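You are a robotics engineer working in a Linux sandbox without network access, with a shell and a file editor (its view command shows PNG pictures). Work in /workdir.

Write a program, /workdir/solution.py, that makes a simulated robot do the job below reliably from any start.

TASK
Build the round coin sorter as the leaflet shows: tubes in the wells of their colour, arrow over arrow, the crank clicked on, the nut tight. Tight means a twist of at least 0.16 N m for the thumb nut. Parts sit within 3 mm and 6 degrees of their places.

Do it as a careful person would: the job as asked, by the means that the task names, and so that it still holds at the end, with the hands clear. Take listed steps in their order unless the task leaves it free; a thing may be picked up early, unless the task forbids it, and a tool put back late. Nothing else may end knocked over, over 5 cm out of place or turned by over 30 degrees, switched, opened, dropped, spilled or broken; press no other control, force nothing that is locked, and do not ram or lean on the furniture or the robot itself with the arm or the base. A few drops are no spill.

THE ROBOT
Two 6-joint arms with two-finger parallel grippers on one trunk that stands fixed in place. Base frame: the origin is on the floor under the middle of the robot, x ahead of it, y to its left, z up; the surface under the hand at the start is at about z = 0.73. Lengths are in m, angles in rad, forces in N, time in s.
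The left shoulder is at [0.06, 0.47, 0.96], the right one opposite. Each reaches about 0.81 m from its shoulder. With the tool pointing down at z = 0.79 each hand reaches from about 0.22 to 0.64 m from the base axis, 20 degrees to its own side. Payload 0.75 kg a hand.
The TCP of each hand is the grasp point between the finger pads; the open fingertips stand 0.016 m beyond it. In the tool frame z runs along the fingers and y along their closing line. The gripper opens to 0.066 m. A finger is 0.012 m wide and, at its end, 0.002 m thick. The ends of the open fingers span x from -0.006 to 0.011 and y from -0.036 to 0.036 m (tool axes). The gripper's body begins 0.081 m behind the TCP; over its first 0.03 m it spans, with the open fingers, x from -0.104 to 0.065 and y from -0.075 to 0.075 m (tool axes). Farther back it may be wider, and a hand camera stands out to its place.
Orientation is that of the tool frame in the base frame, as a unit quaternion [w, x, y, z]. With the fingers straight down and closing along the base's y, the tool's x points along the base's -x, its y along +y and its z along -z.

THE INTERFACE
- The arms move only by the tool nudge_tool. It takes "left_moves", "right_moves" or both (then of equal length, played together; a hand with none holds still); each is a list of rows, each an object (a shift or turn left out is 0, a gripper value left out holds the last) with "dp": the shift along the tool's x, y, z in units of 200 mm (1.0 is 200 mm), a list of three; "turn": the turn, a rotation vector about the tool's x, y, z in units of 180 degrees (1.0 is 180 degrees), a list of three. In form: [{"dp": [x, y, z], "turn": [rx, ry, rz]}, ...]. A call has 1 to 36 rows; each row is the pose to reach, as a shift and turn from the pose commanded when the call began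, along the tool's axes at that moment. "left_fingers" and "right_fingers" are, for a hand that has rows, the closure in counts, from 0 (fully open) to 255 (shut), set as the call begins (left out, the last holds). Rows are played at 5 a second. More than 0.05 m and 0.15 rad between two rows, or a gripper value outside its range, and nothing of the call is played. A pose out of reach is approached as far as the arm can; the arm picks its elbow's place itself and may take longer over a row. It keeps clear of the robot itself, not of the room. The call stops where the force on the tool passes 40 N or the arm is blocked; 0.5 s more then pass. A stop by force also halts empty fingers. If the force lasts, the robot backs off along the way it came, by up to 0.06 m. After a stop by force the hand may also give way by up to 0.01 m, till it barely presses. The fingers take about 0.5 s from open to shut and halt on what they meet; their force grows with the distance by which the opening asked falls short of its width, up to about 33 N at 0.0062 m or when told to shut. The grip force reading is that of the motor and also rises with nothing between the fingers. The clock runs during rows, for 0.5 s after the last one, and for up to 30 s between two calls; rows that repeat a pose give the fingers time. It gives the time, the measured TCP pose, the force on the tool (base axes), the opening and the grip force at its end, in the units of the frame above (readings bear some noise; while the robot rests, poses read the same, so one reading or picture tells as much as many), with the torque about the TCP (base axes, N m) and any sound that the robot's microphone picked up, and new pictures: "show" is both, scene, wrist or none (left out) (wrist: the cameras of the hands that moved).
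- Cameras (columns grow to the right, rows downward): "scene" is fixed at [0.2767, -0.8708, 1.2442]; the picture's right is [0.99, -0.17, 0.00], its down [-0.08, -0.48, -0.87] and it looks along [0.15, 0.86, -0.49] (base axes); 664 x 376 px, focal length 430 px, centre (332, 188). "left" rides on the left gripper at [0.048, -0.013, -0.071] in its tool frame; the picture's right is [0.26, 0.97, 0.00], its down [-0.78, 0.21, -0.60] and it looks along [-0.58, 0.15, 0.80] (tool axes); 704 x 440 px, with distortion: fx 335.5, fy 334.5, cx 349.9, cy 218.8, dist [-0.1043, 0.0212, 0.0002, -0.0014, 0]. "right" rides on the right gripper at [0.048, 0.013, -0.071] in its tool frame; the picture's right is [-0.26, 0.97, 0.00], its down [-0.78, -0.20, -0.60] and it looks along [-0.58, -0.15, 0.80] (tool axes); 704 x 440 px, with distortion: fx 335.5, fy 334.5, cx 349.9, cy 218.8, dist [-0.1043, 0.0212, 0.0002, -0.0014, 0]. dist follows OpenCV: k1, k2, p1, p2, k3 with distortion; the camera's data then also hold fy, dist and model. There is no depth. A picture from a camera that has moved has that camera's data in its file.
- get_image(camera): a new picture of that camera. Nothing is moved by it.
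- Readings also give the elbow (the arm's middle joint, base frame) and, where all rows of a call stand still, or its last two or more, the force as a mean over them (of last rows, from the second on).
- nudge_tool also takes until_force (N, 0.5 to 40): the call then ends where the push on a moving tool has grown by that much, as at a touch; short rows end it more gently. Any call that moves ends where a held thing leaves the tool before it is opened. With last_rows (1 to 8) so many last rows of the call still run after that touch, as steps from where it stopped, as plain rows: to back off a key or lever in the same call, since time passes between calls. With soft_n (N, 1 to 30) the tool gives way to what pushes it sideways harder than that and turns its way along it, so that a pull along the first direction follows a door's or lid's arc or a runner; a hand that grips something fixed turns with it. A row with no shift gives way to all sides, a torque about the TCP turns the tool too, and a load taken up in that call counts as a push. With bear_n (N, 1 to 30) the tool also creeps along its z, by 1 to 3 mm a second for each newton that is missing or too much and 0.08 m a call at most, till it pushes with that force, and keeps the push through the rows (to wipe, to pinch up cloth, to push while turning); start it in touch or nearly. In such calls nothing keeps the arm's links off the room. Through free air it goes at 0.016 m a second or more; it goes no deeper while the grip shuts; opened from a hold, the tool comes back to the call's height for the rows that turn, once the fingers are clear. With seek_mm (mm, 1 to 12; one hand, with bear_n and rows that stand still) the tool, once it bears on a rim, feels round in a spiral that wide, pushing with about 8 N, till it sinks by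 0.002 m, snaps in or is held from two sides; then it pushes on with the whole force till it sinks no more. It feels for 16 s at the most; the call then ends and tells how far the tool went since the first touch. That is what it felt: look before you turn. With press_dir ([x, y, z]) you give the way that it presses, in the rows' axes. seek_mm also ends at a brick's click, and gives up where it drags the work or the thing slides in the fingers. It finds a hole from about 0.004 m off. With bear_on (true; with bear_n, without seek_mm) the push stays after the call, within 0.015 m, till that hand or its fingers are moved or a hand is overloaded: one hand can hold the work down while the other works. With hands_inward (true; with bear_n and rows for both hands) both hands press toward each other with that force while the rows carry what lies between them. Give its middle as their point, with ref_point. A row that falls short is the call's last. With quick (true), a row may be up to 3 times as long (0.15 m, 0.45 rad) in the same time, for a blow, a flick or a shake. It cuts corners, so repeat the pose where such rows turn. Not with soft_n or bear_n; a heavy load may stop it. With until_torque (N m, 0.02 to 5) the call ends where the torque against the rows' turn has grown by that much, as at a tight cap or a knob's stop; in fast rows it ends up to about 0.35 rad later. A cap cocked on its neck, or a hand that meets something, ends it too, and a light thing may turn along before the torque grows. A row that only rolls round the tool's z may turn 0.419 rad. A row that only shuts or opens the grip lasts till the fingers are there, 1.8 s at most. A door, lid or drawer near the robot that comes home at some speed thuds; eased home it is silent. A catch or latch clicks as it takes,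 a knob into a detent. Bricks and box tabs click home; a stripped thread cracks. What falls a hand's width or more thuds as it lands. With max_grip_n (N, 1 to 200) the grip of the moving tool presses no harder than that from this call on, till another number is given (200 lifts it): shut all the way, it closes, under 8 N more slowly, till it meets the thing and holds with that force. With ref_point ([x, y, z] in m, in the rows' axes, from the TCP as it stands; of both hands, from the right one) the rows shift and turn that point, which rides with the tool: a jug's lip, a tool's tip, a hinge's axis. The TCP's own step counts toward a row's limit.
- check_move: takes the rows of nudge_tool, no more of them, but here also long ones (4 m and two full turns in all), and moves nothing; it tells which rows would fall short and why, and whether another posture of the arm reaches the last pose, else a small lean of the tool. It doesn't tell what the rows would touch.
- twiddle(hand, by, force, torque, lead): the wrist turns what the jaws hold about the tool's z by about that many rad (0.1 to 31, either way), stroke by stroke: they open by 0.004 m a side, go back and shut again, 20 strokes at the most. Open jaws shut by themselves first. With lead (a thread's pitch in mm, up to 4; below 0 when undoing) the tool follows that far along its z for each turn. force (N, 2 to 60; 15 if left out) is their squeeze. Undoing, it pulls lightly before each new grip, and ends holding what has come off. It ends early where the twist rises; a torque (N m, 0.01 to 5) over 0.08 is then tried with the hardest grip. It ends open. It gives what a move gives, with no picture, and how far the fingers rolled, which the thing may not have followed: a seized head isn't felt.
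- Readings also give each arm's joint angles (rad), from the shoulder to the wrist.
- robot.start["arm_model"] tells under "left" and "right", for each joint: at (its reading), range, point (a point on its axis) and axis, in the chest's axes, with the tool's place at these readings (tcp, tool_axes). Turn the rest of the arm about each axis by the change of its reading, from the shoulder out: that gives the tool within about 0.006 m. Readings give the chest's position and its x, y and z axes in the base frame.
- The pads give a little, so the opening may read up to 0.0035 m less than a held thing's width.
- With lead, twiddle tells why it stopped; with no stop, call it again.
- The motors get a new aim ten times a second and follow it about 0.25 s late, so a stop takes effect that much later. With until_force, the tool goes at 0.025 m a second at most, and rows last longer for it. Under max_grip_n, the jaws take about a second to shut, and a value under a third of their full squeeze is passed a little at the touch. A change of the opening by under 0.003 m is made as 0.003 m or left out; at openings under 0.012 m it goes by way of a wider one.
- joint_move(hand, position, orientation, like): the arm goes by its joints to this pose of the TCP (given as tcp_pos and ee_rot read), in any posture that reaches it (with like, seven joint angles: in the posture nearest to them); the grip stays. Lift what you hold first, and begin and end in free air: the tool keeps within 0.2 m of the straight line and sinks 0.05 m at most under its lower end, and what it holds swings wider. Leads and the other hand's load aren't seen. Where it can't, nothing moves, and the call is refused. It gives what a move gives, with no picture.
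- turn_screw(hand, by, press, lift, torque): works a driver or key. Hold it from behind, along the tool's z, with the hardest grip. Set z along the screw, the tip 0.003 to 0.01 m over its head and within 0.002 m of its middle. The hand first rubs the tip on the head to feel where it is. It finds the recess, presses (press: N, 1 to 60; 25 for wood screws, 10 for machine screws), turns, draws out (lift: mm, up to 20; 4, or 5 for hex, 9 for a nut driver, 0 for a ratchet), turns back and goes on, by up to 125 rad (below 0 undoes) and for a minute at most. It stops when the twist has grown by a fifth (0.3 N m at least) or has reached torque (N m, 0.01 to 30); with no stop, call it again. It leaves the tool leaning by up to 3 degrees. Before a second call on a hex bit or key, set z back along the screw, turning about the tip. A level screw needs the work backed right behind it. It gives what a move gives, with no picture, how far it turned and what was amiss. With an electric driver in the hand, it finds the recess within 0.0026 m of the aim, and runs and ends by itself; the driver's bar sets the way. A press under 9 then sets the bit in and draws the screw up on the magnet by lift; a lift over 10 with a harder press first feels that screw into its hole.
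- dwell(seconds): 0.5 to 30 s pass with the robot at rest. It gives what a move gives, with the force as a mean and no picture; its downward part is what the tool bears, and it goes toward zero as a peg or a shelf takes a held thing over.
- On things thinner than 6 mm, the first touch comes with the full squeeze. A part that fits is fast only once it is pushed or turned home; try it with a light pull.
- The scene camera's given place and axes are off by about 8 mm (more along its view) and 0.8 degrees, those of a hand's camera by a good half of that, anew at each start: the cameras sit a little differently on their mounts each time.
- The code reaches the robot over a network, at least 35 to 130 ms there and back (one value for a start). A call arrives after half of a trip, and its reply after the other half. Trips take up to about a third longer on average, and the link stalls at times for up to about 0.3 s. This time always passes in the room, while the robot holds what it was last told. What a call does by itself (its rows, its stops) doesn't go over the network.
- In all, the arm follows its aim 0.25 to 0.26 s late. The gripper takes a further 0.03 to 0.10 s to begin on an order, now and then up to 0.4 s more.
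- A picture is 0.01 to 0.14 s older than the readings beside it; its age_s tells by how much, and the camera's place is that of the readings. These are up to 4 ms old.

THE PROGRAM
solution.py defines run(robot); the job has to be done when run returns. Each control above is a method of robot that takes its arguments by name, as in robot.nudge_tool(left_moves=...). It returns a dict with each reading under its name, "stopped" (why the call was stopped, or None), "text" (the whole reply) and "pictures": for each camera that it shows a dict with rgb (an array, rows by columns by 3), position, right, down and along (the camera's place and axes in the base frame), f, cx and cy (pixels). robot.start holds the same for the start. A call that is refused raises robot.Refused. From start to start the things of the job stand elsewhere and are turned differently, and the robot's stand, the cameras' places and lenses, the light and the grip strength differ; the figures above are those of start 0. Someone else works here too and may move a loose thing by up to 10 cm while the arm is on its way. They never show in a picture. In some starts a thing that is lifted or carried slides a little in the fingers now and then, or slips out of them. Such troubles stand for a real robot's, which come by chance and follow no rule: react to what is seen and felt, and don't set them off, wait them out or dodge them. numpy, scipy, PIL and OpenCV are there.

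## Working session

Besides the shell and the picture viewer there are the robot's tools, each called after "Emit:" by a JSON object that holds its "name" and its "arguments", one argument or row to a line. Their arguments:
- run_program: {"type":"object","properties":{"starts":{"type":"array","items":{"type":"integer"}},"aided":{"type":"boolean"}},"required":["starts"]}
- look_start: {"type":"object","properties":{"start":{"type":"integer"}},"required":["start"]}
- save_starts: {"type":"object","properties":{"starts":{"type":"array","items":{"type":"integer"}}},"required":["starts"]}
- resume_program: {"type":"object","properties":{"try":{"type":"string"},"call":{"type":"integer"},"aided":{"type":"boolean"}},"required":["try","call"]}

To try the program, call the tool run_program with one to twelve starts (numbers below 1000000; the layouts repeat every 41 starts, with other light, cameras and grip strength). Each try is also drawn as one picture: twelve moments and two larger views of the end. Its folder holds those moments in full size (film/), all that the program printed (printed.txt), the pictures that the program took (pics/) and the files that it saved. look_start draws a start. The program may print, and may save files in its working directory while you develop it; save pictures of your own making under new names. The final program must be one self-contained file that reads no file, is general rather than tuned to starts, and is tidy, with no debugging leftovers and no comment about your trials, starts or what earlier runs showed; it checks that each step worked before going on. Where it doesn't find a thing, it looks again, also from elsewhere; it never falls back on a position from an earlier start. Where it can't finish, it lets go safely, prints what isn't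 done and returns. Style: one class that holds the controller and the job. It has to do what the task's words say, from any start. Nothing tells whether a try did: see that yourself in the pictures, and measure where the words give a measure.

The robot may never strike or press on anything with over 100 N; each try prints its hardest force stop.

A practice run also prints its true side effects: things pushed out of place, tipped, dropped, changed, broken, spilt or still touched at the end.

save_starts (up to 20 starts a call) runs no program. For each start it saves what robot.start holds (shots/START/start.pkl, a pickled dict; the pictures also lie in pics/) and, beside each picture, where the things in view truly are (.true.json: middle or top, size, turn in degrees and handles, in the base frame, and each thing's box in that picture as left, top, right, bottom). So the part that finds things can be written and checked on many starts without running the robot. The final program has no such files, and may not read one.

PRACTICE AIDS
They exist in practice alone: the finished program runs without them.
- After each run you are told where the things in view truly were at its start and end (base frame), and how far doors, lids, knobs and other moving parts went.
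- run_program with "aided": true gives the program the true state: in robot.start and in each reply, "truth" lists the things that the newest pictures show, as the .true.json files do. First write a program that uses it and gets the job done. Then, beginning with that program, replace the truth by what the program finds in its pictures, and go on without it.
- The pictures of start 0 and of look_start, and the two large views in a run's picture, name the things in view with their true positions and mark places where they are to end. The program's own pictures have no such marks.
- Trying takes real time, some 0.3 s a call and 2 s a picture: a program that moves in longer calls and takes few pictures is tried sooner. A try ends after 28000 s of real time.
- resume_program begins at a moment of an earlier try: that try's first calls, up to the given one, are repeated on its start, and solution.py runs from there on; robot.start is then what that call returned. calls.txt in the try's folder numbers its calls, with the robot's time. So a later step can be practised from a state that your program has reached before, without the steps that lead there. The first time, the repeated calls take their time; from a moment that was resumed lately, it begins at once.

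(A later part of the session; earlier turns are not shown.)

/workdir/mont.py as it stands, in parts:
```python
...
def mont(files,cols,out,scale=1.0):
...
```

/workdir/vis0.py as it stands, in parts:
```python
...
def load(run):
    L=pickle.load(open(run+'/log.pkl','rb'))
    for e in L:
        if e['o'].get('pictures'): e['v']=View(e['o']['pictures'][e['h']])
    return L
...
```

```bash
cd /workdir; cat fing.py; cat ba3.py; cat sh.py mont.py; python3 -c "
import pickle
S=pickle.load(open('shots/0/start.pkl','rb'))
for k,v in S.items():
    if k=='pictures': print({c:{a:(b if a!='rgb' else b.shape) for a,b in p.items()} for c,p in v.items()})
    else: print(k,str(v)[:1500])
"
```

```text
from ba2 import *
Zc,G2=pickle.load(open('ba2.pkl','rb'))
def tv(i,dz=np.zeros(3)):
    v=L[i]['v'];z=Zc[v.h];w=copy.copy(v);w.R=rv(z[9:12])@v.Rt.T@v.R0;w.c=v.Rt.T@(v.c0-v.p)+z[6:9]+dz
    w.mask=v.mask*0;w.half=L[i]['o'][v.h+'_opening']/2;return w
def tri(obs):
    f=lambda P:np.concatenate([tv(i).proj(P*[1,s,1]+[0,s*tv(i).half,0])-np.array(uv)/.9 for i,s,uv in obs])
    r=least_squares(f,[0,0,.0]);return r.x*1000,np.abs(r.fun).max()
if __name__=='__main__':
  print('T1',tri([(34,1,(420,110)),(34,-1,(219,161)),(36,1,(355,126)),(36,-1,(276,146))]))
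  print('T1L',tri([(59,-1,(210,105)),(59,1,(411,155)),(61,-1,(276,120)),(61,1,(354,141))]))
  print('T2',tri([(34,1,(421,142)),(34,-1,(231,184)),(36,-1,(285,171))]))
  print('T2L',tri([(59,-1,(210,132)),(59,1,(399,179)),(61,1,(345,167))]))
  def onplane(i,s,uv,y=0):
    w=tv(i);r=(w.rayc(np.array(uv)/.9)@w.R.T)[0];return (w.c+r*(s*(w.half+y)-w.c[1])/r[1])*1000
  print('far inner',onplane(34,1,(572,395)),onplane(34,-1,(195,395)),onplane(34,1,(490,262)))
  print('near inner',onplane(34,-1,(170,395)),onplane(34,-1,(40,272)))
  print('bulge inner',[onplane(36,-1,p) for p in[(186,255),(120,262),(97,300),(100,350),(122,395)]])
  print('bulge inner A',[onplane(38,1,p) for p in[(323,218),(330,290),(352,360)]])
  print('bulge outer',tri([(38,1,(492,178)),(63,-1,(143,162)),(36,1,(612,151))]),tri([(38,1,(565,327)),(63,-1,(63,310)),(38,-1,(78,385))]))
  names='x1 x2 z th ox oy ix nx'.split()
  def M(g,w):
    x1,x2,z,th,ox,oy,ix,nx=g;out=[]
    for s in(-1,1):
        P=lambda x,y,z:[x,s*(y+w.half),z]
        out+=[line(P(x1,th,z),P(ox,oy,-.02),14,.05),line(P(x2,0,z),P(ix,nx,-.04),14,.05)]
        if w.half>.02: out+=[line(P(x1,0,z),P(x2,0,z),5)]
    return np.vstack(out)
  ids=[34,35,36,59,60,61,20,21,22,32,33,51,52,47,48,49]
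  fn=lambda x:[(w,M(x[:8],w)) for i in ids for w in [tv(i,x[8:11] if L[i]['h']=='left' else x[11:14])]]
  x=np.r_[np.array([8,-2,16,2,15,18,-12,3])/1000,np.zeros(6)]
  x,r,sd=gfit(fn,x,[20,15,10,8,5,3,2],[.005,.005,.00001]+[.005]*5+[.0005,.0005,.001]*2)
  print(dict(zip(names,np.round(x*1000,2).tolist())),x[8:]*1000,np.median(abs(r)))
  F=fn(x);mont([draw(*F[k]) for k in(0,2,3,5)],2,'v/m.png',.8)
  def hull(w,Ps):
    m=np.zeros((440,704),np.uint8)
    for s in(-1,1):
        for P in Ps:
            P=np.array(P,float)/1000; P=np.vstack([a+(b-a)*t for a in P for b in P for t in np.linspace(0,1,5)])
            Q=(P*[1,s,1]+[0,s*w.half,0]-w.c)@w.R
            Q=Q[Q[:,2]>0.3*np.hypot(Q[:,0],Q[:,1])]
            cv2.fillConvexPoly(m,cv2.convexHull(w.pc(Q).astype(np.int32)),1)
    return m
  Ps=[[(8,0,16),(8,2,16),(-2,0,16),(-2,2,16),(15,18,-20),(-10,18,-20),(20,4,-65),(-17,4,-65),(20,30,-50),(-17,30,-65)],
      [(x,y,z) for y in(5,27) for x,z in[(15,-25),(24,-39),(28.5,-48),(29,-54),(25,-68),(-10,-68)]]]
  ims=[]
  for i in(34,35,36,37,61,63):
    w=tv(i,x[8:11] if L[i]['h']=='left' else x[11:14]);m=hull(w,Ps);im=w.rgb[:,:,::-1].copy();im[cv2.dilate(m,None)>m]=(0,255,0);ims.append(im)
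  mont(ims,3,'v/m.png',.7)
from ba2 import *
Zc,G2=pickle.load(open('ba2.pkl','rb'))
G['crank'].update(hr=18,hole=7.6,hz=16,az=15,aw=7.8,kx=60,al=68,kr=9,k0=16,k1=36,ktr=6.5,kz=40);G['nut'].update(R=14,h=14);OBJ[3][2][1]=-.228;OBJ[4][2][:2]=[.513,-.4285]
G['collar'].update(R=12,hole=7.4);G['pillar'].update(z0=17,z1=77,pr=4.3)
ims=[]
for n,ids,obs in [('crank',[27,28,29,30,31,32],[3]),('nut',[20,21,22,14,17,19],[4]),('collar',[32,33,27,25],[5]),('pillar',[47,48,49,50,54],[15,16,17,18])]:
    vs=[posed(L[i]['v'],Zc[L[i]['h']]) for i in ids];ks=list(G[n]);m=len(ks)
    x=np.r_[[G[n][k]/1000 for k in ks],np.zeros(2+3*len(vs))]
    for rads in([6,6],[5,4,3],[2,2]):
        gg=lambda x:dict(zip(ks,x[:m]*1000));T=lambda x,j,k:np.array(OBJ[j][2])+np.r_[x[m:m+2],0]+x[m+2+3*k:m+5+3*k]
        kp=[[contour(v,n,gg(x),0,np.eye(3),T(x,j,k))[1] for j in obs] for k,v in enumerate(vs)]
        fn=lambda x:[(v,np.vstack([contour(v,n,gg(x),0,np.eye(3),T(x,j,k),q) for j,q in zip(obs,kp[k])])) for k,v in enumerate(vs)]
        x,r,sd=gfit(fn,x,rads,np.r_[[.001]*m,.003,.003,[.0002,.0002,.00005]*len(vs)])
    print(n,{k:round(float(a*1000),2) for k,a in zip(ks,x)},x[m:m+2]*1000,np.median(abs(r)))
    for (v,M) in [fn(x)[k] for k in {'crank':(1,3,4),'nut':(2,),'collar':(0,),'pillar':(1,2,4)}[n]]:
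        im=draw(v,M,S=3);c=v.proj(M[:,:3]);c=((c.max(0)+c.min(0))/2*3).astype(int);c=np.clip(c,[240,280],[2112-240,1320-280])
        ims.append(im[c[1]-280:c[1]+280,c[0]-240:c[0]+240])
mont(ims,4,'v/m.png')
import pickle,sys,cv2,numpy as np
from mont import mont
L=pickle.load(open(sys.argv[1],'rb'))
ims=[]
for a in sys.argv[4:]:
    i=int(a);e=L[i];im=e['o']['pictures'][e['h']]['rgb'][:,:,::-1].copy()
    cv2.putText(im,a,(5,20),0,0.7,(0,255,255),2);ims.append(im)
mont(ims,int(sys.argv[2]),'v/m.png',float(sys.argv[3]))
import sys,cv2,numpy as np
def mont(files,cols,out,scale=1.0):
    ims=[cv2.imread(f) if isinstance(f,str) else f for f in files]
    ims=[cv2.resize(i,None,fx=scale,fy=scale,interpolation=cv2.INTER_AREA if scale<1 else cv2.INTER_CUBIC) for i in ims]
    h=max(i.shape[0] for i in ims);w=max(i.shape[1] for i in ims)
    rows=(len(ims)+cols-1)//cols
    M=np.zeros((rows*h,cols*w,3),np.uint8)
    for k,i in enumerate(ims):
        M[k//cols*h:k//cols*h+i.shape[0],k%cols*w:k%cols*w+i.shape[1]]=i
    cv2.imwrite(out,M)
if __name__=='__main__':
    mont(sys.argv[4:],int(sys.argv[1]),sys.argv[3],float(sys.argv[2]))
stopped None
text t: 0.0
left_tcp_pos: [0.3114, 0.1692, 1.0515]
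left_ee_rot: [-0.004, 0.001, 1.0, 0.004]
left_contact_force: [1.0, -1.5, 0.6]
left_wrist_torque: [0.07, 0.06, -0.01]
left_opening: 0.0659
left_grasp_force: 0.0
left_joint angles: [0.874, 0.117, 0.0, 1.452, 0.0, 1.583, 0.873]
left_elbow: [0.121, 0.3979, 1.2509]
right_tcp_pos: [0.3398, -0.1002, 0.972]
right_ee_rot: [-0.003, 0.0, 1.0, -0.005]
right_contact_force: [-0.2, 0.9, -0.4]
right_wrist_torque: [-0.04, 0.0, 0.02]
right_opening: 0.0659
right_grasp_force: 0.1
right_joint angles: [0.923, 0.391, 0.0, 1.325, 0.0, 1.44, 0.922]
right_elbow: [0.1622, -0.3352, 1.215]
chest position: [-0.0, -0.0001, 0.9601]
chest axes: [[1.0, -0.0002, 0.0], [0.0002, 1.0, 0.0], [0.0, 0.0, 1.0]]
t 0.0
left_tcp_pos [0.3114, 0.1692, 1.0515]
left_ee_rot [-0.004, 0.001, 1.0, 0.004]
left_contact_force [1.0, -1.5, 0.6]
left_wrist_torque [0.07, 0.06, -0.01]
left_opening 0.0659
left_grasp_force 0.0
left_joint angles [0.874, 0.117, 0.0, 1.452, 0.0, 1.583, 0.873]
left_elbow [0.121, 0.3979, 1.2509]
right_tcp_pos [0.3398, -0.1002, 0.972]
right_ee_rot [-0.003, 0.0, 1.0, -0.005]
right_contact_force [-0.2, 0.9, -0.4]
right_wrist_torque [-0.04, 0.0, 0.02]
right_opening 0.0659
right_grasp_force 0.1
right_joint angles [0.923, 0.391, 0.0, 1.325, 0.0, 1.44, 0.922]
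right_elbow [0.1622, -0.3352, 1.215]
chest position [-0.0, -0.0001, 0.9601]
chest axes [[1.0, -0.0002, 0.0], [0.0002, 1.0, 0.0], [0.0, 0.0, 1.0]]
{'scene': {'position': array([ 0.2767, -0.8708,  1.2442]), 'right': array([ 0.9858, -0.1678,  0.    ]), 'down': array([-0.0824, -0.4843, -0.871 ]), 'along': array([ 0.1462,  0.8587, -0.4913]), 'f': 429.6, 'cx': 332.0, 'cy': 188.0, 'age_s': 0.055, 'rgb': (376, 664, 3)}, 'right': {'position': array([ 0.2922, -0.0869,  1.0432]), 'right': array([ 0.2544,  0.967 , -0.0102]), 'down': array([ 0.7799, -0.1989,  0.5935]), 'along': array([ 0.5719, -0.1589, -0.8048]), 'f': 335.5, 'cx': 349.9, 'cy': 218.8, 'fy': 334.5, 'dist': array([-0.1043,  0.0212,  0.0002, -0.0014,  0.    ]), 'model': 'radial', 'age_s': 0.034, 'rgb': (440, 704, 3)}, 'left': {'position': array([0.2633, 0.1555, 1.1219]), 'right': array([-0.2551,  0.9669,  0.0117]), 'down': array([0.78  , 0.1987, 0.5934]), 'along': array([ 0.5713,  0.1606, -0.8048]), 'f': 335.5, 'cx': 349.9, 'cy': 218.8, 'fy': 334.5, 'dist': array([-0.1043,  0.0212,  0.0002, -0.0014,  0.    ]), 'model': 'radial', 'age_s': 0.043, 'rgb': (440, 704, 3)}}
arm_model {'left': {'at': [0.87441, 0.11764, 0.0, 1.45299, 0.0, 1.58319, 0.87214], 'range': [[-3.05433, 3.05433], [-1.81514, 1.22173], [0.0, 0.0], [0.03491, 3.10669], [-3.05433, 3.05433], [-1.8326, 2.19911], [-3.05433, 3.05433]], 'point': [[0.06, 0.47, -0.048], [0.06, 0.47, 0.0], [0.06, 0.47, 0.0], [0.1205, 0.3976, 0.2909], [0.2488, 0.2442, 0.291], [0.3129, 0.1674, 0.291], [0.3121, 0.1684, 0.1862]], 'axis': [[0.0, 0.0, -1.0], [0.7672, 0.6414, 0.0], [0.0, 0.0, 0.0], [0.7672, 0.6414, 0.0], [-0.6414, 0.7672, -0.0002], [0.7672, 0.6414, 0.0001], [0.0078, -0.0094, 0.9999]], 'slides': [False, False, False, False, False, False, False], 'tcp': [0.3115, 0.1693, 0.0913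], 'tool_axes': [[-1.0, 0.0014, 0.007], [0.0015, 1.0, 0.0094], [-0.007, 0.0094, -0.9999]]}, 'right': {'at': [0.92328, 0.39078, 0.0, 1.32418, -0.00052, 1.4392, 0.92171], 'range': [[-3.05433, 3.05433], [-1.81514, 1.22173], [0.0, 0.0], [0.03491, 3.10669], [-3.05433, 3.05433], [-1.8326, 2.19911], [-3.05433, 3.05433]], 'point': [[0.06, -0.47, -0.0481], [0.06, -0.47, 0.0], [0.06, -0.47, 0.0], [0.1621, -0.3349, 0.2547], [0.2815, -0.1771, 0.226], [0.3412, -0.0981, 0.2116], [0.3405, -0.0992, 0.1069]], 'axis': [[0.0, 0.0, 1.0], [-0.7976, 0.6031, 0.0], [0.0, 0.0, 0.0], [-0.7976, 0.6031, 0.0], [0.5969, 0.7894, -0.1436], [-0.7977, 0.6031, -0.0005], [-0.0071, -0.0102, -0.9999]], 'slides': [False, False, False, False, False, False, False], 'tcp': [0.3399, -0.1002, 0.0119], 'tool_axes': [[-1.0, -0.0009, 0.0063], [-0.001, 0.9999, -0.0102], [-0.0063,
```

View /workdir/start0/pics/000_scene.png

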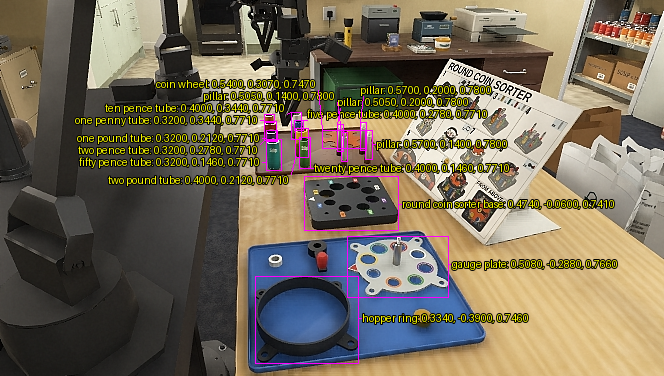

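```bash
cd /workdir; cat > /tmp/a.py <<'E'
import pickle
L=pickle.load(open('runs/004_start0/log.pkl','rb'))
print([(i,e['tag'],e['h'][0]) for i,e in enumerate(L) if e['o'].get('pictures')])
E
python3 /tmp/a.py; ls runs runs/005_start0 runs/005_start0/pics; cat shots/1/pics/000_scene.true.json | head -c 2500
```

```text
[(1, 'base', 'r'), (2, 'base', 'r'), (3, 'base', 'r'), (4, 'base', 'r'), (5, 'base', 'r'), (6, 'base', 'r'), (7, 'base', 'r'), (8, 'base', 'r'), (9, 'base', 'r'), (10, 'base', 'r'), (11, 'base', 'r'), (12, 'base', 'r'), (13, 'plate', 'r'), (14, 'plate', 'r'), (15, 'plate', 'r'), (16, 'plate', 'r'), (17, 'plate', 'r'), (18, 'plate', 'r'), (19, 'plate', 'r'), (20, 'nut', 'r'), (21, 'nut', 'r'), (22, 'nut', 'r'), (23, 'ring', 'r'), (24, 'ring', 'r'), (25, 'ring', 'r'), (26, 'ring', 'r'), (27, 'crank', 'r'), (28, 'crank', 'r'), (29, 'crank', 'r'), (30, 'crank', 'r'), (31, 'crank', 'r'), (32, 'collar', 'r'), (33, 'collar', 'r'), (34, 'fing', 'r'), (35, 'fing', 'r'), (36, 'fing', 'r'), (37, 'fing', 'r'), (38, 'fing', 'r'), (39, 'fing', 'r'), (41, 'tubes', 'l'), (42, 'tubes', 'l'), (43, 'tubes', 'l'), (44, 'tubes', 'l'), (45, 'tubes', 'l'), (46, 'tubes', 'l'), (47, 'pillars', 'l'), (48, 'pillars', 'l'), (49, 'pillars', 'l'), (50, 'pillars', 'l'), (51, 'wheel', 'l'), (52, 'wheel', 'l'), (53, 'wheel', 'l'), (54, 'wheel', 'l'), (55, 'wheel', 'l'), (56, 'base', 'l'), (57, 'base', 'l'), (58, 'base', 'l'), (59, 'fing', 'l'), (60, 'fing', 'l'), (61, 'fing', 'l'), (62, 'fing', 'l'), (63, 'fing', 'l'), (64, 'fing', 'l')]
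runs:
002_start1
003_start0
004_start0
005_start0

runs/005_start0:
calls.txt
film
film.png
log.pkl
pics
printed.txt
solution.py

runs/005_start0/pics:
000_left.json
000_left.png
000_right.json
000_right.png
000_scene.json
000_scene.png
109_right.json
109_right.png
109_scene.json
109_scene.png
114_right.json
114_right.png
114_scene.json
114_scene.png
115_right.json
115_right.png
115_scene.json
115_scene.png
{"time_s": 0.0, "things": [{"name": "round coin sorter base", "centre": [0.519, -0.094, 0.741], "size": [0.18, 0.185, 0.022], "yaw": -89.0, "tilt": 0, "foot_top_z": [0.73, 0.752], "box": [261, 179, 377, 239]}, {"name": "five pence tube", "centre": [0.45, 0.278, 0.771], "size": [0.024, 0.024, 0.075], "yaw": -90.0, "tilt": 0, "foot_top_z": [0.734, 0.809], "box": [212, 138, 222, 168]}, {"name": "one penny tube", "centre": [0.37, 0.344, 0.771], "size": [0.027, 0.027, 0.075], "yaw": -90.0, "tilt": 0, "foot_top_z": [0.734, 0.809], "box": [172, 137, 184, 167]}, {"name": "twenty pence tube", "centre": [0.45, 0.146, 0.771], "size": [0.028, 0.028, 0.075], "yaw": -90.0, "tilt": 0, "foot_top_z": [0.734, 0.809], "box": [232, 151, 246, 184]}, {"name": "one pound tube", "centre": [0.37, 0.212, 0.771], "size": [0.03, 0.03, 0.075], "yaw": -90.0, "tilt": 0, "foot_top_z": [0.734, 0.809], "box": [189, 150, 202, 183]}, {"name": "ten pence tube", "centre": [0.45, 0.344, 0.771], "size": [0.031, 0.031, 0.075], "yaw": -90.0, "tilt": 0, "foot_top_z": [0.734, 0.809], "box": [202, 132, 214, 161]}, {"name": "two pence tube", "centre": [0.37, 0.278, 0.771], "size": [0.032, 0.032, 0.075], "yaw": -90.0, "tilt": 0, "foot_top_z": [0.734, 0.809], "box": [180, 143, 194, 175]}, {"name": "fifty pence tube", "centre": [0.37, 0.146, 0.771], "size": [0.034, 0.034, 0.075], "yaw": -90.0, "tilt": 0, "foot_top_z":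 [0.734, 0.809], "box": [198, 157, 216, 192]}, {"name": "two pound tube", "centre": [0.45, 0.212, 0.771], "size": [0.035, 0.035, 0.075], "yaw": -90.0, "tilt": 0, "foot_top_z": [0.734, 0.809], "box": [220, 143, 235, 176]}, {"name": "pillar", "centre": [0.555, 0.2, 0.78], "size": [0.014, 0.014, 0.092], "yaw": -90.0, "tilt": 0, "foot_top_z": [0.734, 0.826], "box": [264, 132, 271, 162]}, {"name": "pillar", "centre": [0.62, 0.2, 0.78], "size": [0.014, 0.014, 0.092], "yaw": -90.0, "tilt": 0, "foot_top_z": [0.734, 0.826], "box": [287, 128, 293, 157]}, {"name": "pillar", "centre": [0.555, 0.14, 0.78], "size": [0.014, 0.014, 0.092], "yaw": -90.0, "tilt": 0, "foot_top_z": [0.734, 0.826], "box": [276, 138, 283, 169]}, {"name": "pillar", "centre": [0.62, 0.14, 0.78], "size": [0.014, 0.014, 0.092], "yaw": -90.0, "tilt": 0, "foot_top_z": [0.734, 0.826], "box": [298, 133, 305, 164]}, {"name": "gauge plate", "centre": [0.561, -0.322, 0.766], "size": [0.149, 0.165, 0.065], "yaw": -89.0, "tilt": 0, "foot_top_z": [0.734, 0.799], "box": [357, 213, 469, 277]}, {"name": "hopper ring", "centre": [0.39, -0.428, 0.7
```

```bash
cd /workdir; python3 sh.py runs/004_start0/log.pkl 3 0.75 1 5 13 20 24 28 41 44 47 51 54 56
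```

```text
(no output)
```

View /workdir/v/m.png

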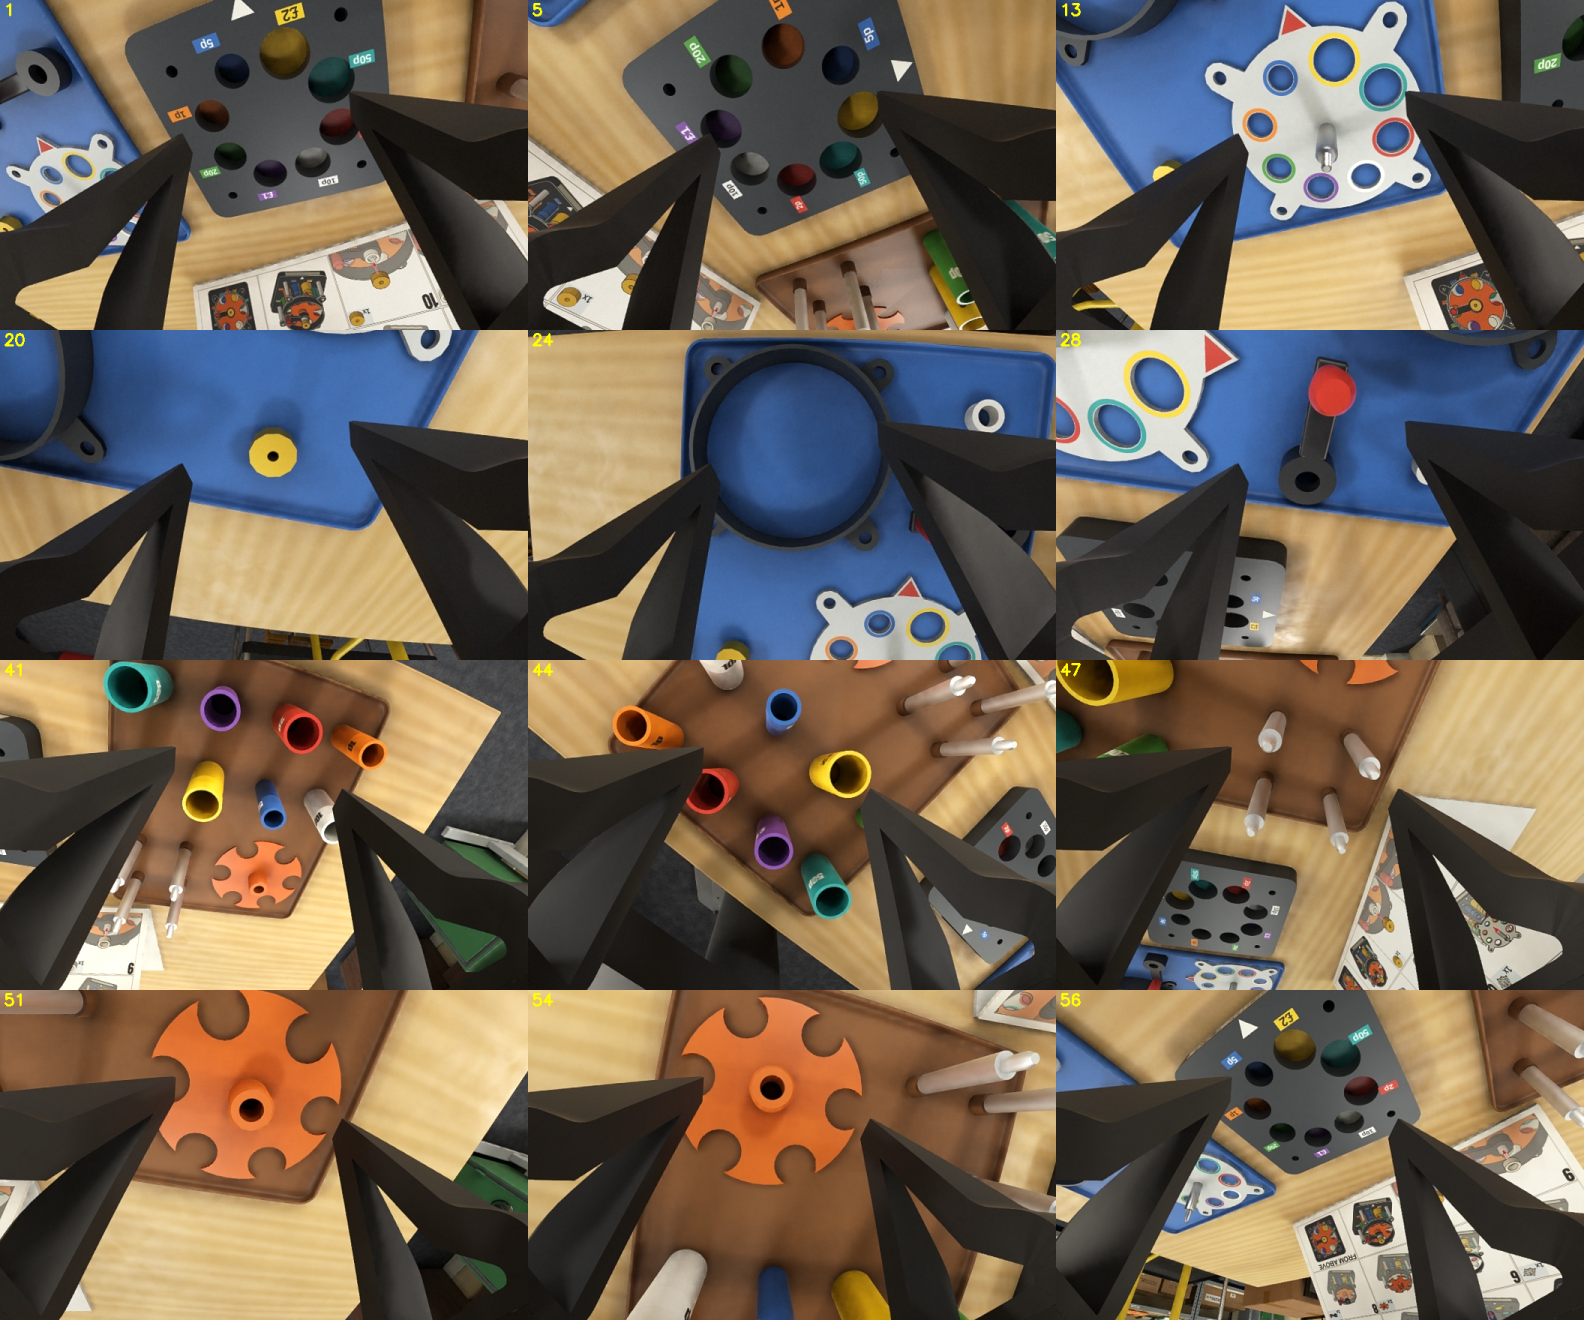

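```bash
cd /workdir; python3 - <<'E'
from mont import mont
mont(['shots/%d/pics/000_%s.png'%(i,'left' if i%2 else 'right') for i in range(20)],5,'v/m.png',0.45)
E
```

```text
(no output)
```

View /workdir/v/m.png

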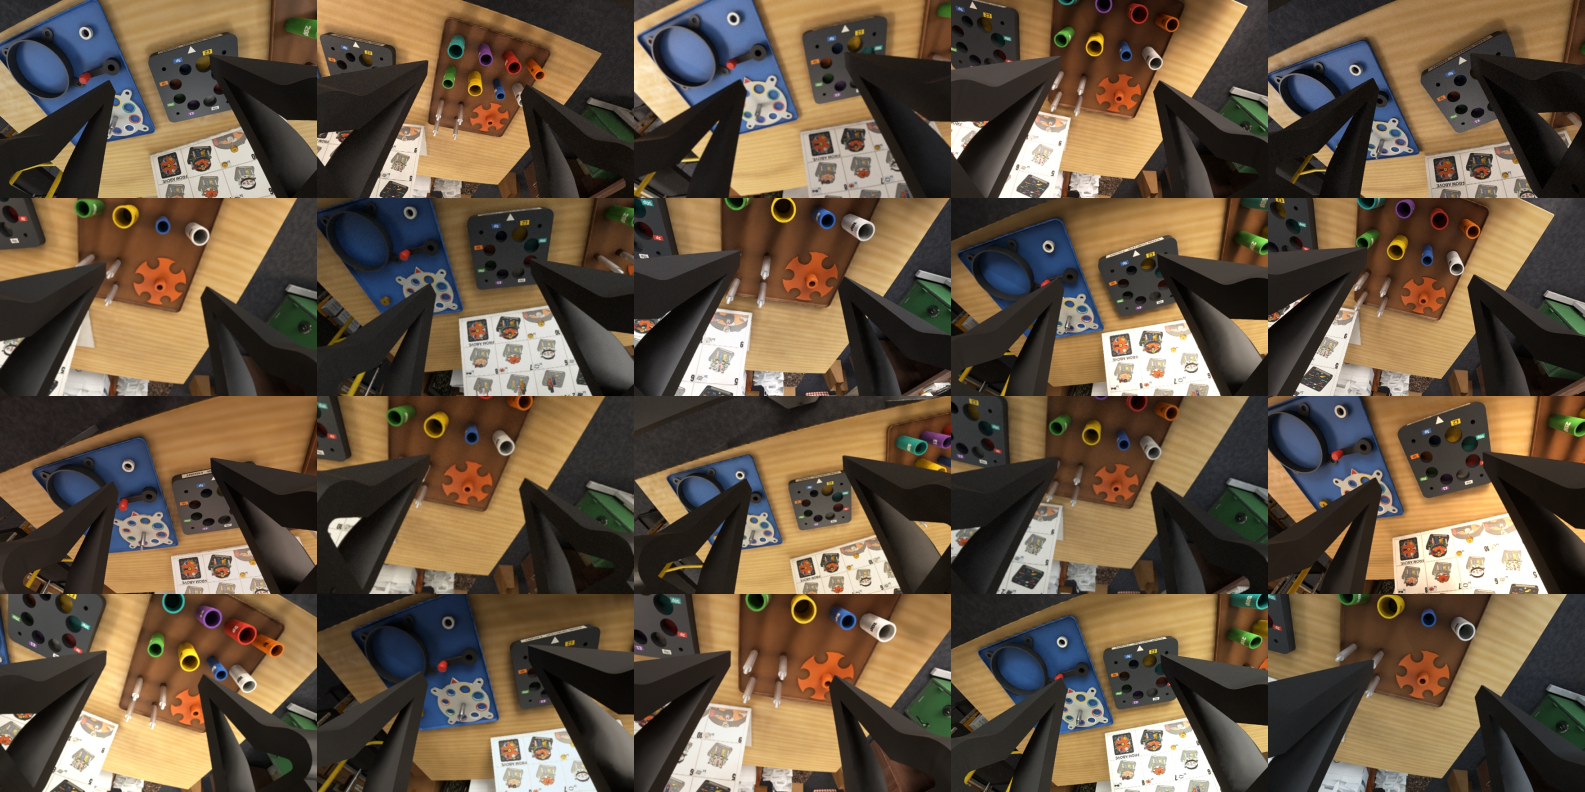

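```bash
mkdir -p /workdir/src; cd /workdir; cat > src/a_geom.py <<'E'
"""Build the round coin sorter with two soft arms and their hand cameras.

Each arm first calibrates itself by looking at the sorter's base from several sides. The base is
pulled to where both arms reach it. Then every part is found by its outline and colour, picked up,
measured in the fingers, lowered into its place and inspected there.

Poses are 4 x 4 matrices, lengths are in m; only the drawings of the parts are in mm.
"""
from types import SimpleNamespace as Record

import cv2
import numpy as np
from scipy.optimize import least_squares
from scipy.spatial.transform import Rotation

MM = 1e-3
DEG = np.pi / 180
UP = np.array([0.0, 0.0, 1.0])


# ---------------------------------------------------------------- poses

def turn(vector):
    return cv2.Rodrigues(np.asarray(vector, float))[0]


def frame(position=(0, 0, 0), rotation=np.eye(3)):
    pose = np.eye(4)
    pose[:3, :3], pose[:3, 3] = rotation, position
    return pose


def upright(position, yaw=0.0):
    return frame(position, turn(UP * yaw))


def inverse(pose):
    return frame(-pose[:3, :3].T @ pose[:3, 3], pose[:3, :3].T)


def carry(pose, points):
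    return np.asarray(points) @ pose[:3, :3].T + pose[:3, 3]


def raised(pose, height):
    return frame(UP * height) @ pose


def moved(pose, step):
    """The pose shifted by step[:3] and turned about its own origin by step[3:], in outer axes."""
    return frame(pose[:3, 3] + step[:3], turn(step[3:]) @ pose[:3, :3])


def step_between(start, end):
    rotation = Rotation.from_matrix(end[:3, :3] @ start[:3, :3].T)
    return np.r_[end[:3, 3] - start[:3, 3], rotation.as_rotvec()]


def yaw_of(pose):
    return np.arctan2(pose[1, 0], pose[0, 0])


def lean_of(pose):
    return np.arccos(np.clip(pose[2, 2], -1, 1))


def wrap(angle, period=2 * np.pi):
    return (angle + period / 2) % period - period / 2


def polar(radius, degrees):
    return radius * np.cos(degrees * DEG), radius * np.sin(degrees * DEG)


def pointing_down(yaw, tilt, lean=0.0):
    """Tool axes with the fingers tilted from straight down toward the heading `yaw`."""
    return turn(UP * yaw) @ turn([0, -tilt, 0]) @ turn([lean, 0, 0]) @ np.diag([-1.0, 1, -1])


# ---------------------------------------------------------------- drawings of the parts

def arc(x, y, z, radius, start=0, end=360):
    """Samples of an edge: each row holds a point and the edge's direction there."""
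    count = int(np.clip(radius * 3, 12, 90) * (end - start) / 360) + 1
    c, s = polar(1, start + (np.arange(count) + 0.5) * (end - start) / count)
    return np.c_[x + radius * c, y + radius * s, np.full(count, z), -s, c, np.zeros(count)]


def line(start, end, spacing=3.0):
    span = np.subtract(end, start)
    length = np.linalg.norm(span)
    along = np.linspace(0.18, 0.82, max(3, int(0.64 * length / spacing)))
    return np.c_[start + along[:, None] * span, np.tile(span / length, (len(along), 1))]


def outline(corners, z, spacing=3.0):
    points = [(x, y, z) for x, y in corners]
    return np.vstack([line(a, b, spacing) for a, b in zip(points, points[1:] + points[:1])])


def cylinder(x, y, radius, low, high, holes=()):
    return Record(centre=np.array([x, y]) * MM, radius=radius * MM, low=low * MM, high=high * MM,
                  holes=np.reshape(holes, (-1, 3)) * MM)


def shape(edges, solids, colour, painted, period, **handling):
    """A part: its edges, the upright cylinders it is made of, and points that show its colour.

    `period` is the turn after which it looks the same (0 for a round part).
    """
    edges = np.vstack(edges) * [MM, MM, MM, 1, 1, 1]
    return Record(edges=edges, solids=solids, colour=np.array(colour, float),
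                  painted=np.vstack(painted)[:, :3] * MM, period=period * DEG,
                  height=max(s.high for s in solids), **handling)


def seat(x, y, z):
    return frame(np.array([x, y, z]) * MM)


def axial_grips(height):
    """Ways to take a round part: the point between the pads, and the hand's heading."""
    return [(np.array([0, 0, height]) * MM, yaw * DEG) for yaw in range(-180, 180, 10)]


# name: direction of its well on the base, the coin's diameter, colour; in the leaflet's order
TUBES = {
    'purple tube': (-22.5, 23.43, (135, 70, 170)), 'green tube': (292.5, 21.4, (85, 155, 60)),
    'orange tube': (247.5, 20.3, (235, 125, 40)), 'blue tube': (202.5, 18.0, (55, 105, 190)),
    'yellow tube': (157.5, 28.4, (235, 195, 35)), 'teal tube': (112.5, 27.3, (50, 155, 145)),
    'red tube': (67.5, 25.9, (200, 55, 45)), 'white tube': (22.5, 24.5, (215, 210, 205))}
PILLARS = {'first pillar': -45, 'second pillar': 45, 'third pillar': 225, 'fourth pillar': 135}
WELLS = [(*polar(52, angle), coin / 2) for angle, coin, _ in TUBES.values()]
CORNERS = (45, 135, 225, 315)


def draw_base():
    edges = [arc(x, y, 0, coin + 3.65) for x, y, coin in WELLS]
    edges += [arc(*polar(88, a), 0, 4.3) for a in CORNERS]
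    label = np.array([(4.55, 9.07), (-4.55, 9.07), (-4.55, -9.07), (4.55, -9.07)])
    edges += [outline(label + (1.5 * x, 1.5 * y), 0, 2.2) for x, y, _ in WELLS]
    edges += [outline([(-93.35, 0), (-79.9, -8.3), (-79.9, 8.3)], 0, 1.8),
              outline([(90, 90), (-95, 90), (-95, -90), (90, -90)], 0, 6)]
    webs = [(np.array([*polar(48, a), 2]) * MM, (a + flip) * DEG)
            for a in (0, 225, 270, 315) for flip in (0, 180)]
    return shape(edges, [cylinder(0, 0, 90, -22, -12)], (72, 74, 78),
                 [arc(0, 0, 0, 20), [(*polar(73, a), 0, 0, 0, 0) for a in CORNERS]], 360,
                 grips=webs, width=14 * MM)


def draw_tube(angle, coin, colour):
    inner, outer = coin / 2 + 0.1, coin / 2 + 3.1
    return shape([arc(0, 0, 75, inner), arc(0, 0, 75, outer), arc(0, 0, 3, outer)],
                 [cylinder(0, 0, outer, 3, 75, [(0, 0, inner)])], colour,
                 [arc(0, 0, 75, inner + 1.5)[::3]], 0, grips=axial_grips(66), width=2 * outer * MM,
                 seat=seat(*polar(52, angle), -12), entry=12 * MM)


def draw_pillar(angle):
    return shape([arc(0, 0, 78, 7), arc(0, 0, 14, 7), arc(0, 0, 92, 2.5)],
                 [cylinder(0, 0, 4, 3, 14), cylinder(0, 0, 7, 14, 78), cylinder(0, 0, 4, 78, 89)],
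                 (190, 170, 160), [[(0, 0, z) for z in range(35, 90, 8)]], 0,
                 grips=axial_grips(66), width=14 * MM, seat=seat(*polar(88, angle), -14),
                 entry=14 * MM)


def draw_ears():
    edges = [arc(*polar(88, a), 4, 4.95) for a in CORNERS]
    edges += [arc(*polar(88, a), 4, 10.8, a - 90, a + 90) for a in CORNERS]
    solids = [cylinder(*polar(r, a), 10.8, 0, 4, [(*polar(88, a), 4.95)])
              for a in CORNERS for r in (80, 88)]
    return edges, solids


def draw_plate():
    edges, solids = draw_ears()
    edges += [arc(x, y, 4, coin + rim) for x, y, coin in WELLS for rim in (0, 3.5)]
    edges += [arc(0, 0, 4, 74, a + 14, a + 76) for a in (45, 225, 315)]
    edges += [outline([(-88, 0), (-74.5, -9), (-74.5, 9)], 4, 2),
              arc(0, 0, 4, 7), arc(0, 0, 49, 7), arc(0, 0, 64.5, 3)]
    solids += [cylinder(0, 0, 74, 0, 4, WELLS), cylinder(-78, 0, 9, 0, 4),
               cylinder(0, 0, 7, 4, 49), cylinder(0, 0, 3, 49, 64.5)]
    return shape(edges, solids, (215, 212, 205), [arc(0, 0, 4, 24)[::6]], 360,
                 grips=axial_grips(28), width=14 * MM, seat=seat(0, 0, 64), entry=14 * MM)


def draw_ring():
    edges, solids = draw_ears()
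    edges += [arc(0, 0, 24, 72), arc(0, 0, 24, 68.9), arc(0, 0, 0, 68.9)]
    solids += [cylinder(0, 0, 72, 0, 24, [(0, 0, 68.9)])]
    wall = [(np.array([*polar(70.45, a + off), 13]) * MM, (a + off + side) * DEG)
            for a in (0, 90, 180, 270) for off in (-15, 0, 15) for side in (-90, 90)]
    return shape(edges, solids, (55, 56, 60), [arc(0, 0, 23, 70.45)[::6]], 90,
                 grips=wall, width=3 * MM, seat=seat(0, 0, 68), entry=10 * MM)


def draw_wheel():
    notches = range(30, 390, 60)
    edges = [arc(*polar(54.8, a), 3, 15.26, a + 63, a + 297) for a in notches]
    edges += [arc(0, 0, 3, 65.75, a + 15, a + 45) for a in notches]
    edges += [arc(0, 0, 26, 12.4), arc(0, 0, 26, 7.4)]
    solids = [cylinder(0, 0, 65.75, 0, 3, [(*polar(54.8, a), 15.26) for a in notches]),
              cylinder(0, 0, 13.9, 3, 25, [(0, 0, 7.4)])]
    return shape(edges, solids, (230, 115, 55), [arc(0, 0, 3, 30)[::6]], 60,
                 grips=axial_grips(14), width=27.8 * MM, seat=seat(0, 0, 68), entry=45 * MM)


def draw_crank():
    edges = [arc(0, 0, 16, 18), arc(0, 0, 16, 7.6), arc(0, 0, 0, 18, -60, 240),
             arc(0, -60, 35.7, 10), arc(0, -60, 18, 10), arc(0, -60, 40.8, 7)]
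    edges += [line((x, -14, 14.4), (x, -56, 14.4)) for x in (-7.7, 7.7)]
    solids = [cylinder(0, 0, 18, 0, 16, [(0, 0, 7.6)]), cylinder(0, -60, 10, 18, 38)]
    arm = [cylinder(0, -y, 7.7, 8, 14.4) for y in range(22, 64, 8)]
    return shape(edges, solids + arm, (210, 55, 50), [arc(0, -60, 40, 4)[::2]], 360,
                 grips=axial_grips(9), width=36 * MM, seat=seat(0, 0, 94), entry=19 * MM)


def draw_collar():
    return shape([arc(0, 0, 10, 12), arc(0, 0, 10, 7.5), arc(0, 0, 0, 12)],
                 [cylinder(0, 0, 12, 0, 10, [(0, 0, 7.5)])], (220, 218, 212),
                 [arc(0, 0, 10, 9.7)[::3]], 0, grips=axial_grips(9), width=24 * MM,
                 seat=seat(0, 0, 110), entry=3 * MM)


def draw_nut():
    return shape([arc(0, 0, 14, 13.8), arc(0, 0, 14, 3.25), arc(0, 0, 0, 13.8)],
                 [cylinder(0, 0, 13.8, 0, 14, [(0, 0, 3.25)])], (205, 165, 60),
                 [arc(0, 0, 14, 8.5)[::3]], 0, grips=axial_grips(9), width=27.4 * MM,
                 seat=seat(0, 0, 120), entry=8.5 * MM)


SHAPES = {'base': draw_base(),
          **{name: draw_tube(*data) for name, data in TUBES.items()},
          **{name: draw_pillar(angle) for name, angle in PILLARS.items()},
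          'gauge plate': draw_plate(), 'hopper ring': draw_ring(), 'coin wheel': draw_wheel(),
          'crank': draw_crank(), 'collar': draw_collar(), 'thumb nut': draw_nut()}
PARTS = list(SHAPES)[1:]
E
cat > src/b_vision.py <<'E'


# ---------------------------------------------------------------- vision

# Convex pieces that cover a finger, in tool axes and mm; y counts outward from its pad.
FINGER_HULLS = (
    [(8, 0, 16), (8, 2, 16), (-2, 0, 16), (-2, 2, 16), (15, 18, -20), (-10, 18, -20),
     (20, 4, -65), (-17, 4, -65), (20, 30, -50), (-17, 30, -65)],
    [(x, y, z) for y in (5, 27)
     for x, z in ((15, -25), (24, -39), (28.5, -48), (29, -54), (25, -68), (-10, -68))])


def camera_pose(picture):
    axes = np.array([picture['right'], picture['down'], picture['along']]).T
    return frame(picture['position'], Rotation.from_matrix(axes).as_matrix())


def pixels(view, points):
    """Where points given in the camera's axes show in the picture."""
    depth = np.maximum(points[..., 2], 1e-3)
    x, y = points[..., 0] / depth, points[..., 1] / depth
    r2 = np.minimum(x * x + y * y, 4)
    fx, fy, cx, cy, k1, k2, p1, p2, k3 = view.lens
    gain = 1 + r2 * (k1 + r2 * (k2 + r2 * k3))
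    return np.stack([(x * gain + 2 * p1 * x * y + p2 * (r2 + 2 * x * x)) * fx + cx,
                     (y * gain + p1 * (r2 + 2 * y * y) + 2 * p2 * x * y) * fy + cy], -1)


def sample(image, uv, mode=cv2.INTER_LINEAR):
    rows = np.ascontiguousarray(uv, np.float32).reshape(len(uv), -1, 2)
    values = [cv2.remap(image, rows[i:i + 30000], None, mode) for i in range(0, len(rows), 30000)]
    return np.concatenate(values).reshape(uv.shape[:-1] + image.shape[2:])


def make_view(picture, tool, mount, opening, gains, margin):
    """A picture with its camera's pose, and the part of it that the fingers leave free."""
    image = cv2.GaussianBlur(picture['rgb'].astype(np.float32), (0, 0), 0.7) * np.float32(gains)
    lens = [picture['f'], picture['fy'], picture['cx'] - 0.5, picture['cy'] - 0.5, *picture['dist']]
    view = Record(image=image, lens=[float(v) for v in lens], tool=tool, camera=tool @ mount,
                  fields={})
    free = np.zeros(image.shape[:2], np.uint8)
    free[2:-2, 2:-2] = 1
    for side in (-1, 1):
        for hull in FINGER_HULLS:
            corners = (np.array(hull) * MM + [0, opening / 2, 0]) * [1, side, 1]
            points = np.linspace(corners[:, None], corners[None], 5).reshape(-1, 3)
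            points = carry(inverse(mount), points)
            points = points[points[:, 2] > 0.3 * np.hypot(points[:, 0], points[:, 1])]
            hull = cv2.convexHull(pixels(view, points).astype(np.int32))
            cv2.fillConvexPoly(free, hull, 0)
            cv2.polylines(free, [hull], True, 0, 2 * margin)
    view.free = free
    return view


def edge_field(view, blur):
    """The directions of the picture's edges (as doubled angles), spread over `blur` pixels."""
    if blur not in view.fields:
        root = 16 * np.sqrt(view.image + 8)
        gx, gy = cv2.Sobel(root, -1, 1, 0) / 8, cv2.Sobel(root, -1, 0, 1) / 8
        field = np.dstack([(gx * gx - gy * gy).sum(2), 2 * (gx * gy).sum(2)])
        field *= (view.free / (np.linalg.norm(field, axis=2) + 40))[..., None]
        view.fields[blur] = cv2.GaussianBlur(field, (0, 0), blur)
    return view.fields[blur]


def hidden_by(solid, points, eye, margin):
    """Which points the cylinder, grown by `margin`, hides from the eye (all in its own axes)."""
    ray, start = eye - points, points[:, :2] - solid.centre
    a = (ray[:, :2] ** 2).sum(1) + 1e-12
    b = (start * ray[:, :2]).sum(1)
    chord = np.sqrt(np.maximum(b * b - a * ((start ** 2).sum(1) - (solid.radius + margin) ** 2), 0))
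    levels = np.sort((np.array([[solid.low + 0.2 * MM], [solid.high - 0.2 * MM]]) - points[:, 2])
                     / (ray[:, 2] + 1e-12), axis=0)
    enter = np.maximum(np.maximum((-b - chord) / a, levels[0]), 0)
    leave = np.minimum(np.minimum((-b + chord) / a, levels[1]), 1)
    hidden = leave > enter
    for *centre, radius in solid.holes:
        ends = points[:, :2] + np.stack([enter, leave])[..., None] * ray[:, :2]
        hidden &= np.linalg.norm(ends - centre, axis=2).max(0) > radius - margin
    return hidden


def contour(view, things, others=()):
    """The edges of things, given as (shape, pose), that neither they nor the others hide."""
    eye, samples, owners = view.camera[:3, 3], [], []
    for index, (form, pose) in enumerate(things):
        edges = [form.edges]
        for solid in form.solids:
            if solid.high - solid.low > 9 * MM:
                x, y = carry(inverse(pose), eye)[:2] - solid.centre
                spread = np.arccos(min(solid.radius / (np.hypot(x, y) + 1e-9), 1))
                for angle in np.arctan2(y, x) + np.array([-spread, spread]):
                    foot = solid.centre + polar(solid.radius, angle / DEG)
                    if solid.low > -15 * MM and spread > 0.1:
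                        edges.append(line((*foot, solid.low), (*foot, solid.high), 2.5 * MM))
        edges = np.vstack(edges)
        samples.append(np.c_[carry(pose, edges[:, :3]), edges[:, 3:] @ pose[:3, :3].T])
        owners.append(np.full(len(edges), index))
    samples, owners = np.vstack(samples), np.concatenate(owners)
    keep = np.ones(len(samples), bool)
    for index, (form, pose) in enumerate([*things, *others]):
        points, local_eye = carry(inverse(pose), samples[:, :3]), carry(inverse(pose), eye)
        margin = np.where(owners == index, -0.3 * MM, 0.8 * MM)
        for solid in form.solids:
            keep[keep] = ~hidden_by(solid, points[keep], local_eye, margin[keep])
    return samples[keep]


def trace(view, samples, placings):
    """Pixels and unit normals of edge samples under each of a stack of placings."""
    to_camera = (inverse(view.camera) @ placings).astype(samples.dtype)
    axes = to_camera[:, :3, :3].transpose(0, 2, 1)
    points = samples[:, :3] @ axes + to_camera[:, None, :3, 3]
    uv = pixels(view, points)
    along = pixels(view, points + 0.3 * MM * (samples[:, 3:] @ axes)) - uv
    along /= np.hypot(along[..., :1], along[..., 1:]) + 1e-9
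    return uv, np.stack([along[..., 1], -along[..., 0]], -1)


def colour_match(view, form, poses):
    """How well, from 0 to 1, the picture has the part's colour where each pose would put it."""
    to_camera = inverse(view.camera) @ poses
    uv = pixels(view, form.painted @ to_camera[:, :3, :3].transpose(0, 2, 1)
                + to_camera[:, None, :3, 3])
    free = sample(view.free, uv, cv2.INTER_NEAREST)
    seen, wanted = sample(view.image, uv) + 6, form.colour + 6
    hue = np.linalg.norm(seen / seen.sum(-1, keepdims=True) - wanted / wanted.sum(), axis=-1)
    light = np.log(seen.sum(-1) / wanted.sum())
    likeness = np.exp(-0.5 * (hue / 0.1) ** 2 - 0.5 * (light / 0.8) ** 2)
    return (likeness * free).sum(1) / np.maximum(free.sum(1), 0.25 * free.shape[1])


def best_poses(view, form, poses, spacing, count, others=()):
    """The few well separated poses of a stack under which the part's edges fit the picture best."""
    middle = poses[len(poses) // 2]
    samples = contour(view, [(form, middle)], others)
    if len(samples) < 8:
        return []
    samples = samples[np.linspace(0, len(samples) - 1, min(len(samples), 120)).astype(int)]
    distance = np.linalg.norm(samples[:, :3] - view.camera[:3, 3], axis=1).mean()
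    field = edge_field(view, round(float(np.clip(0.5 * spacing * view.lens[0] / distance, 1, 5))))
    scores = []
    for chunk in np.array_split(poses, len(poses) // 4000 + 1):
        uv, normal = trace(view, samples.astype(np.float32), chunk @ inverse(middle))
        nx, ny, edge = normal[..., 0], normal[..., 1], sample(field, uv)
        seen = sample(view.free, uv, cv2.INTER_NEAREST).sum(1)
        agreement = edge[..., 0] * (nx * nx - ny * ny) + edge[..., 1] * 2 * nx * ny
        scores.append(agreement.sum(1) / np.sqrt(np.maximum(seen, 10)))
    scores, best = np.concatenate(scores), []
    while len(best) < count and scores.max() > 0:
        best.append(poses[scores.argmax()])
        scores[np.linalg.norm(poses[:, :3, 3] - best[-1][:3, 3], axis=1) < 2.5 * spacing] = 0
    return best


def nearest_edges(view, uv, normal, reach):
    """How far along each normal the picture has an edge, and whether it has one at all."""
    steps = np.arange(-reach - 1, reach + 1.01, 0.5)
    path = uv[:, None] + steps[:, None] * normal[:, None]
    sideways = normal[:, None, ::-1] * [1, -1]
    left, mid, right = (sample(view.image, path + k * sideways) for k in (-1, 0, 1))
    profile = (left + mid + right) / 3
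    slope = np.linalg.norm(profile[:, 2:] - profile[:, :-2], axis=2)
    before, here, after = slope[:, :-2], slope[:, 1:-1], slope[:, 2:]
    across = np.linalg.norm(right - left, axis=2)[:, 2:-2] / 2
    peak = (here >= before) & (here > after) & (here > 1.7 * across) & (here > 2.5)
    peak &= sample(view.free, path[:, 2:-2], cv2.INTER_NEAREST) > 0
    merit = peak * np.sqrt(here) * np.exp(-0.5 * (steps[2:-2] / reach) ** 2)
    pick = (np.arange(len(uv)), merit.argmax(1))
    a, b, c = before[pick], here[pick], after[pick]
    return steps[2:-2][pick[1]] + 0.25 * (a - c) / np.minimum(a - 2 * b + c, -1e-6), peak[pick]


def fit(view, things, spread, others=(), reaches=(6, 4, 3, 2, 2)):
    """Move things as one body until their edges lie on the picture's.

    `spread` tells how far the first thing may plausibly shift and turn (six values, outer axes).
    The result holds that thing's pose, the number of edge samples in view, and the share of them
    that the picture confirms.
    """
    origin, total, prior = things[0][1], np.zeros(6), np.diag(1 / np.square(spread))
    result = Record(pose=origin, seen=0, share=0.0)
    for reach in reaches:
        pose = moved(origin, total)
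        shift = pose @ inverse(origin)
        samples = contour(view, [(form, shift @ at) for form, at in things], others)
        if len(samples) < 8:
            break
        probes = [moved(origin, total + 1e-5 * e) @ inverse(pose) for e in np.eye(7, 6, -1)]
        uv, normal = trace(view, samples, np.array(probes))
        seen = sample(view.free, uv[0], cv2.INTER_NEAREST) > 0
        if seen.sum() < 8:
            break
        uv, normal = uv[:, seen], normal[0, seen]
        offset, found = nearest_edges(view, uv[0], normal, reach)
        jacobian = ((uv[1:] - uv[0]) * normal).sum(2).T / 1e-5
        step = np.zeros(6)
        for _ in range(6):
            miss = (offset - jacobian @ step) / max(0.5, reach / 3)
            weighted = jacobian.T * found / (1 + miss ** 2) ** 2 / 0.5 ** 2
            step = np.linalg.solve(weighted @ jacobian + prior, weighted @ offset - prior @ total)
        total = total + step
        confirmed = found & (np.abs(offset - jacobian @ step) < 0.9)
        result = Record(pose=moved(origin, total), seen=int(seen.sum()), share=confirmed.mean(),
                        whole=seen.mean())
    return result
E
python3 - <<'E'
import cv2,scipy,numpy;print(cv2.__version__,scipy.__version__,numpy.__version__)
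E
```

```text
4.12.0 1.16.1 2.3.5
```

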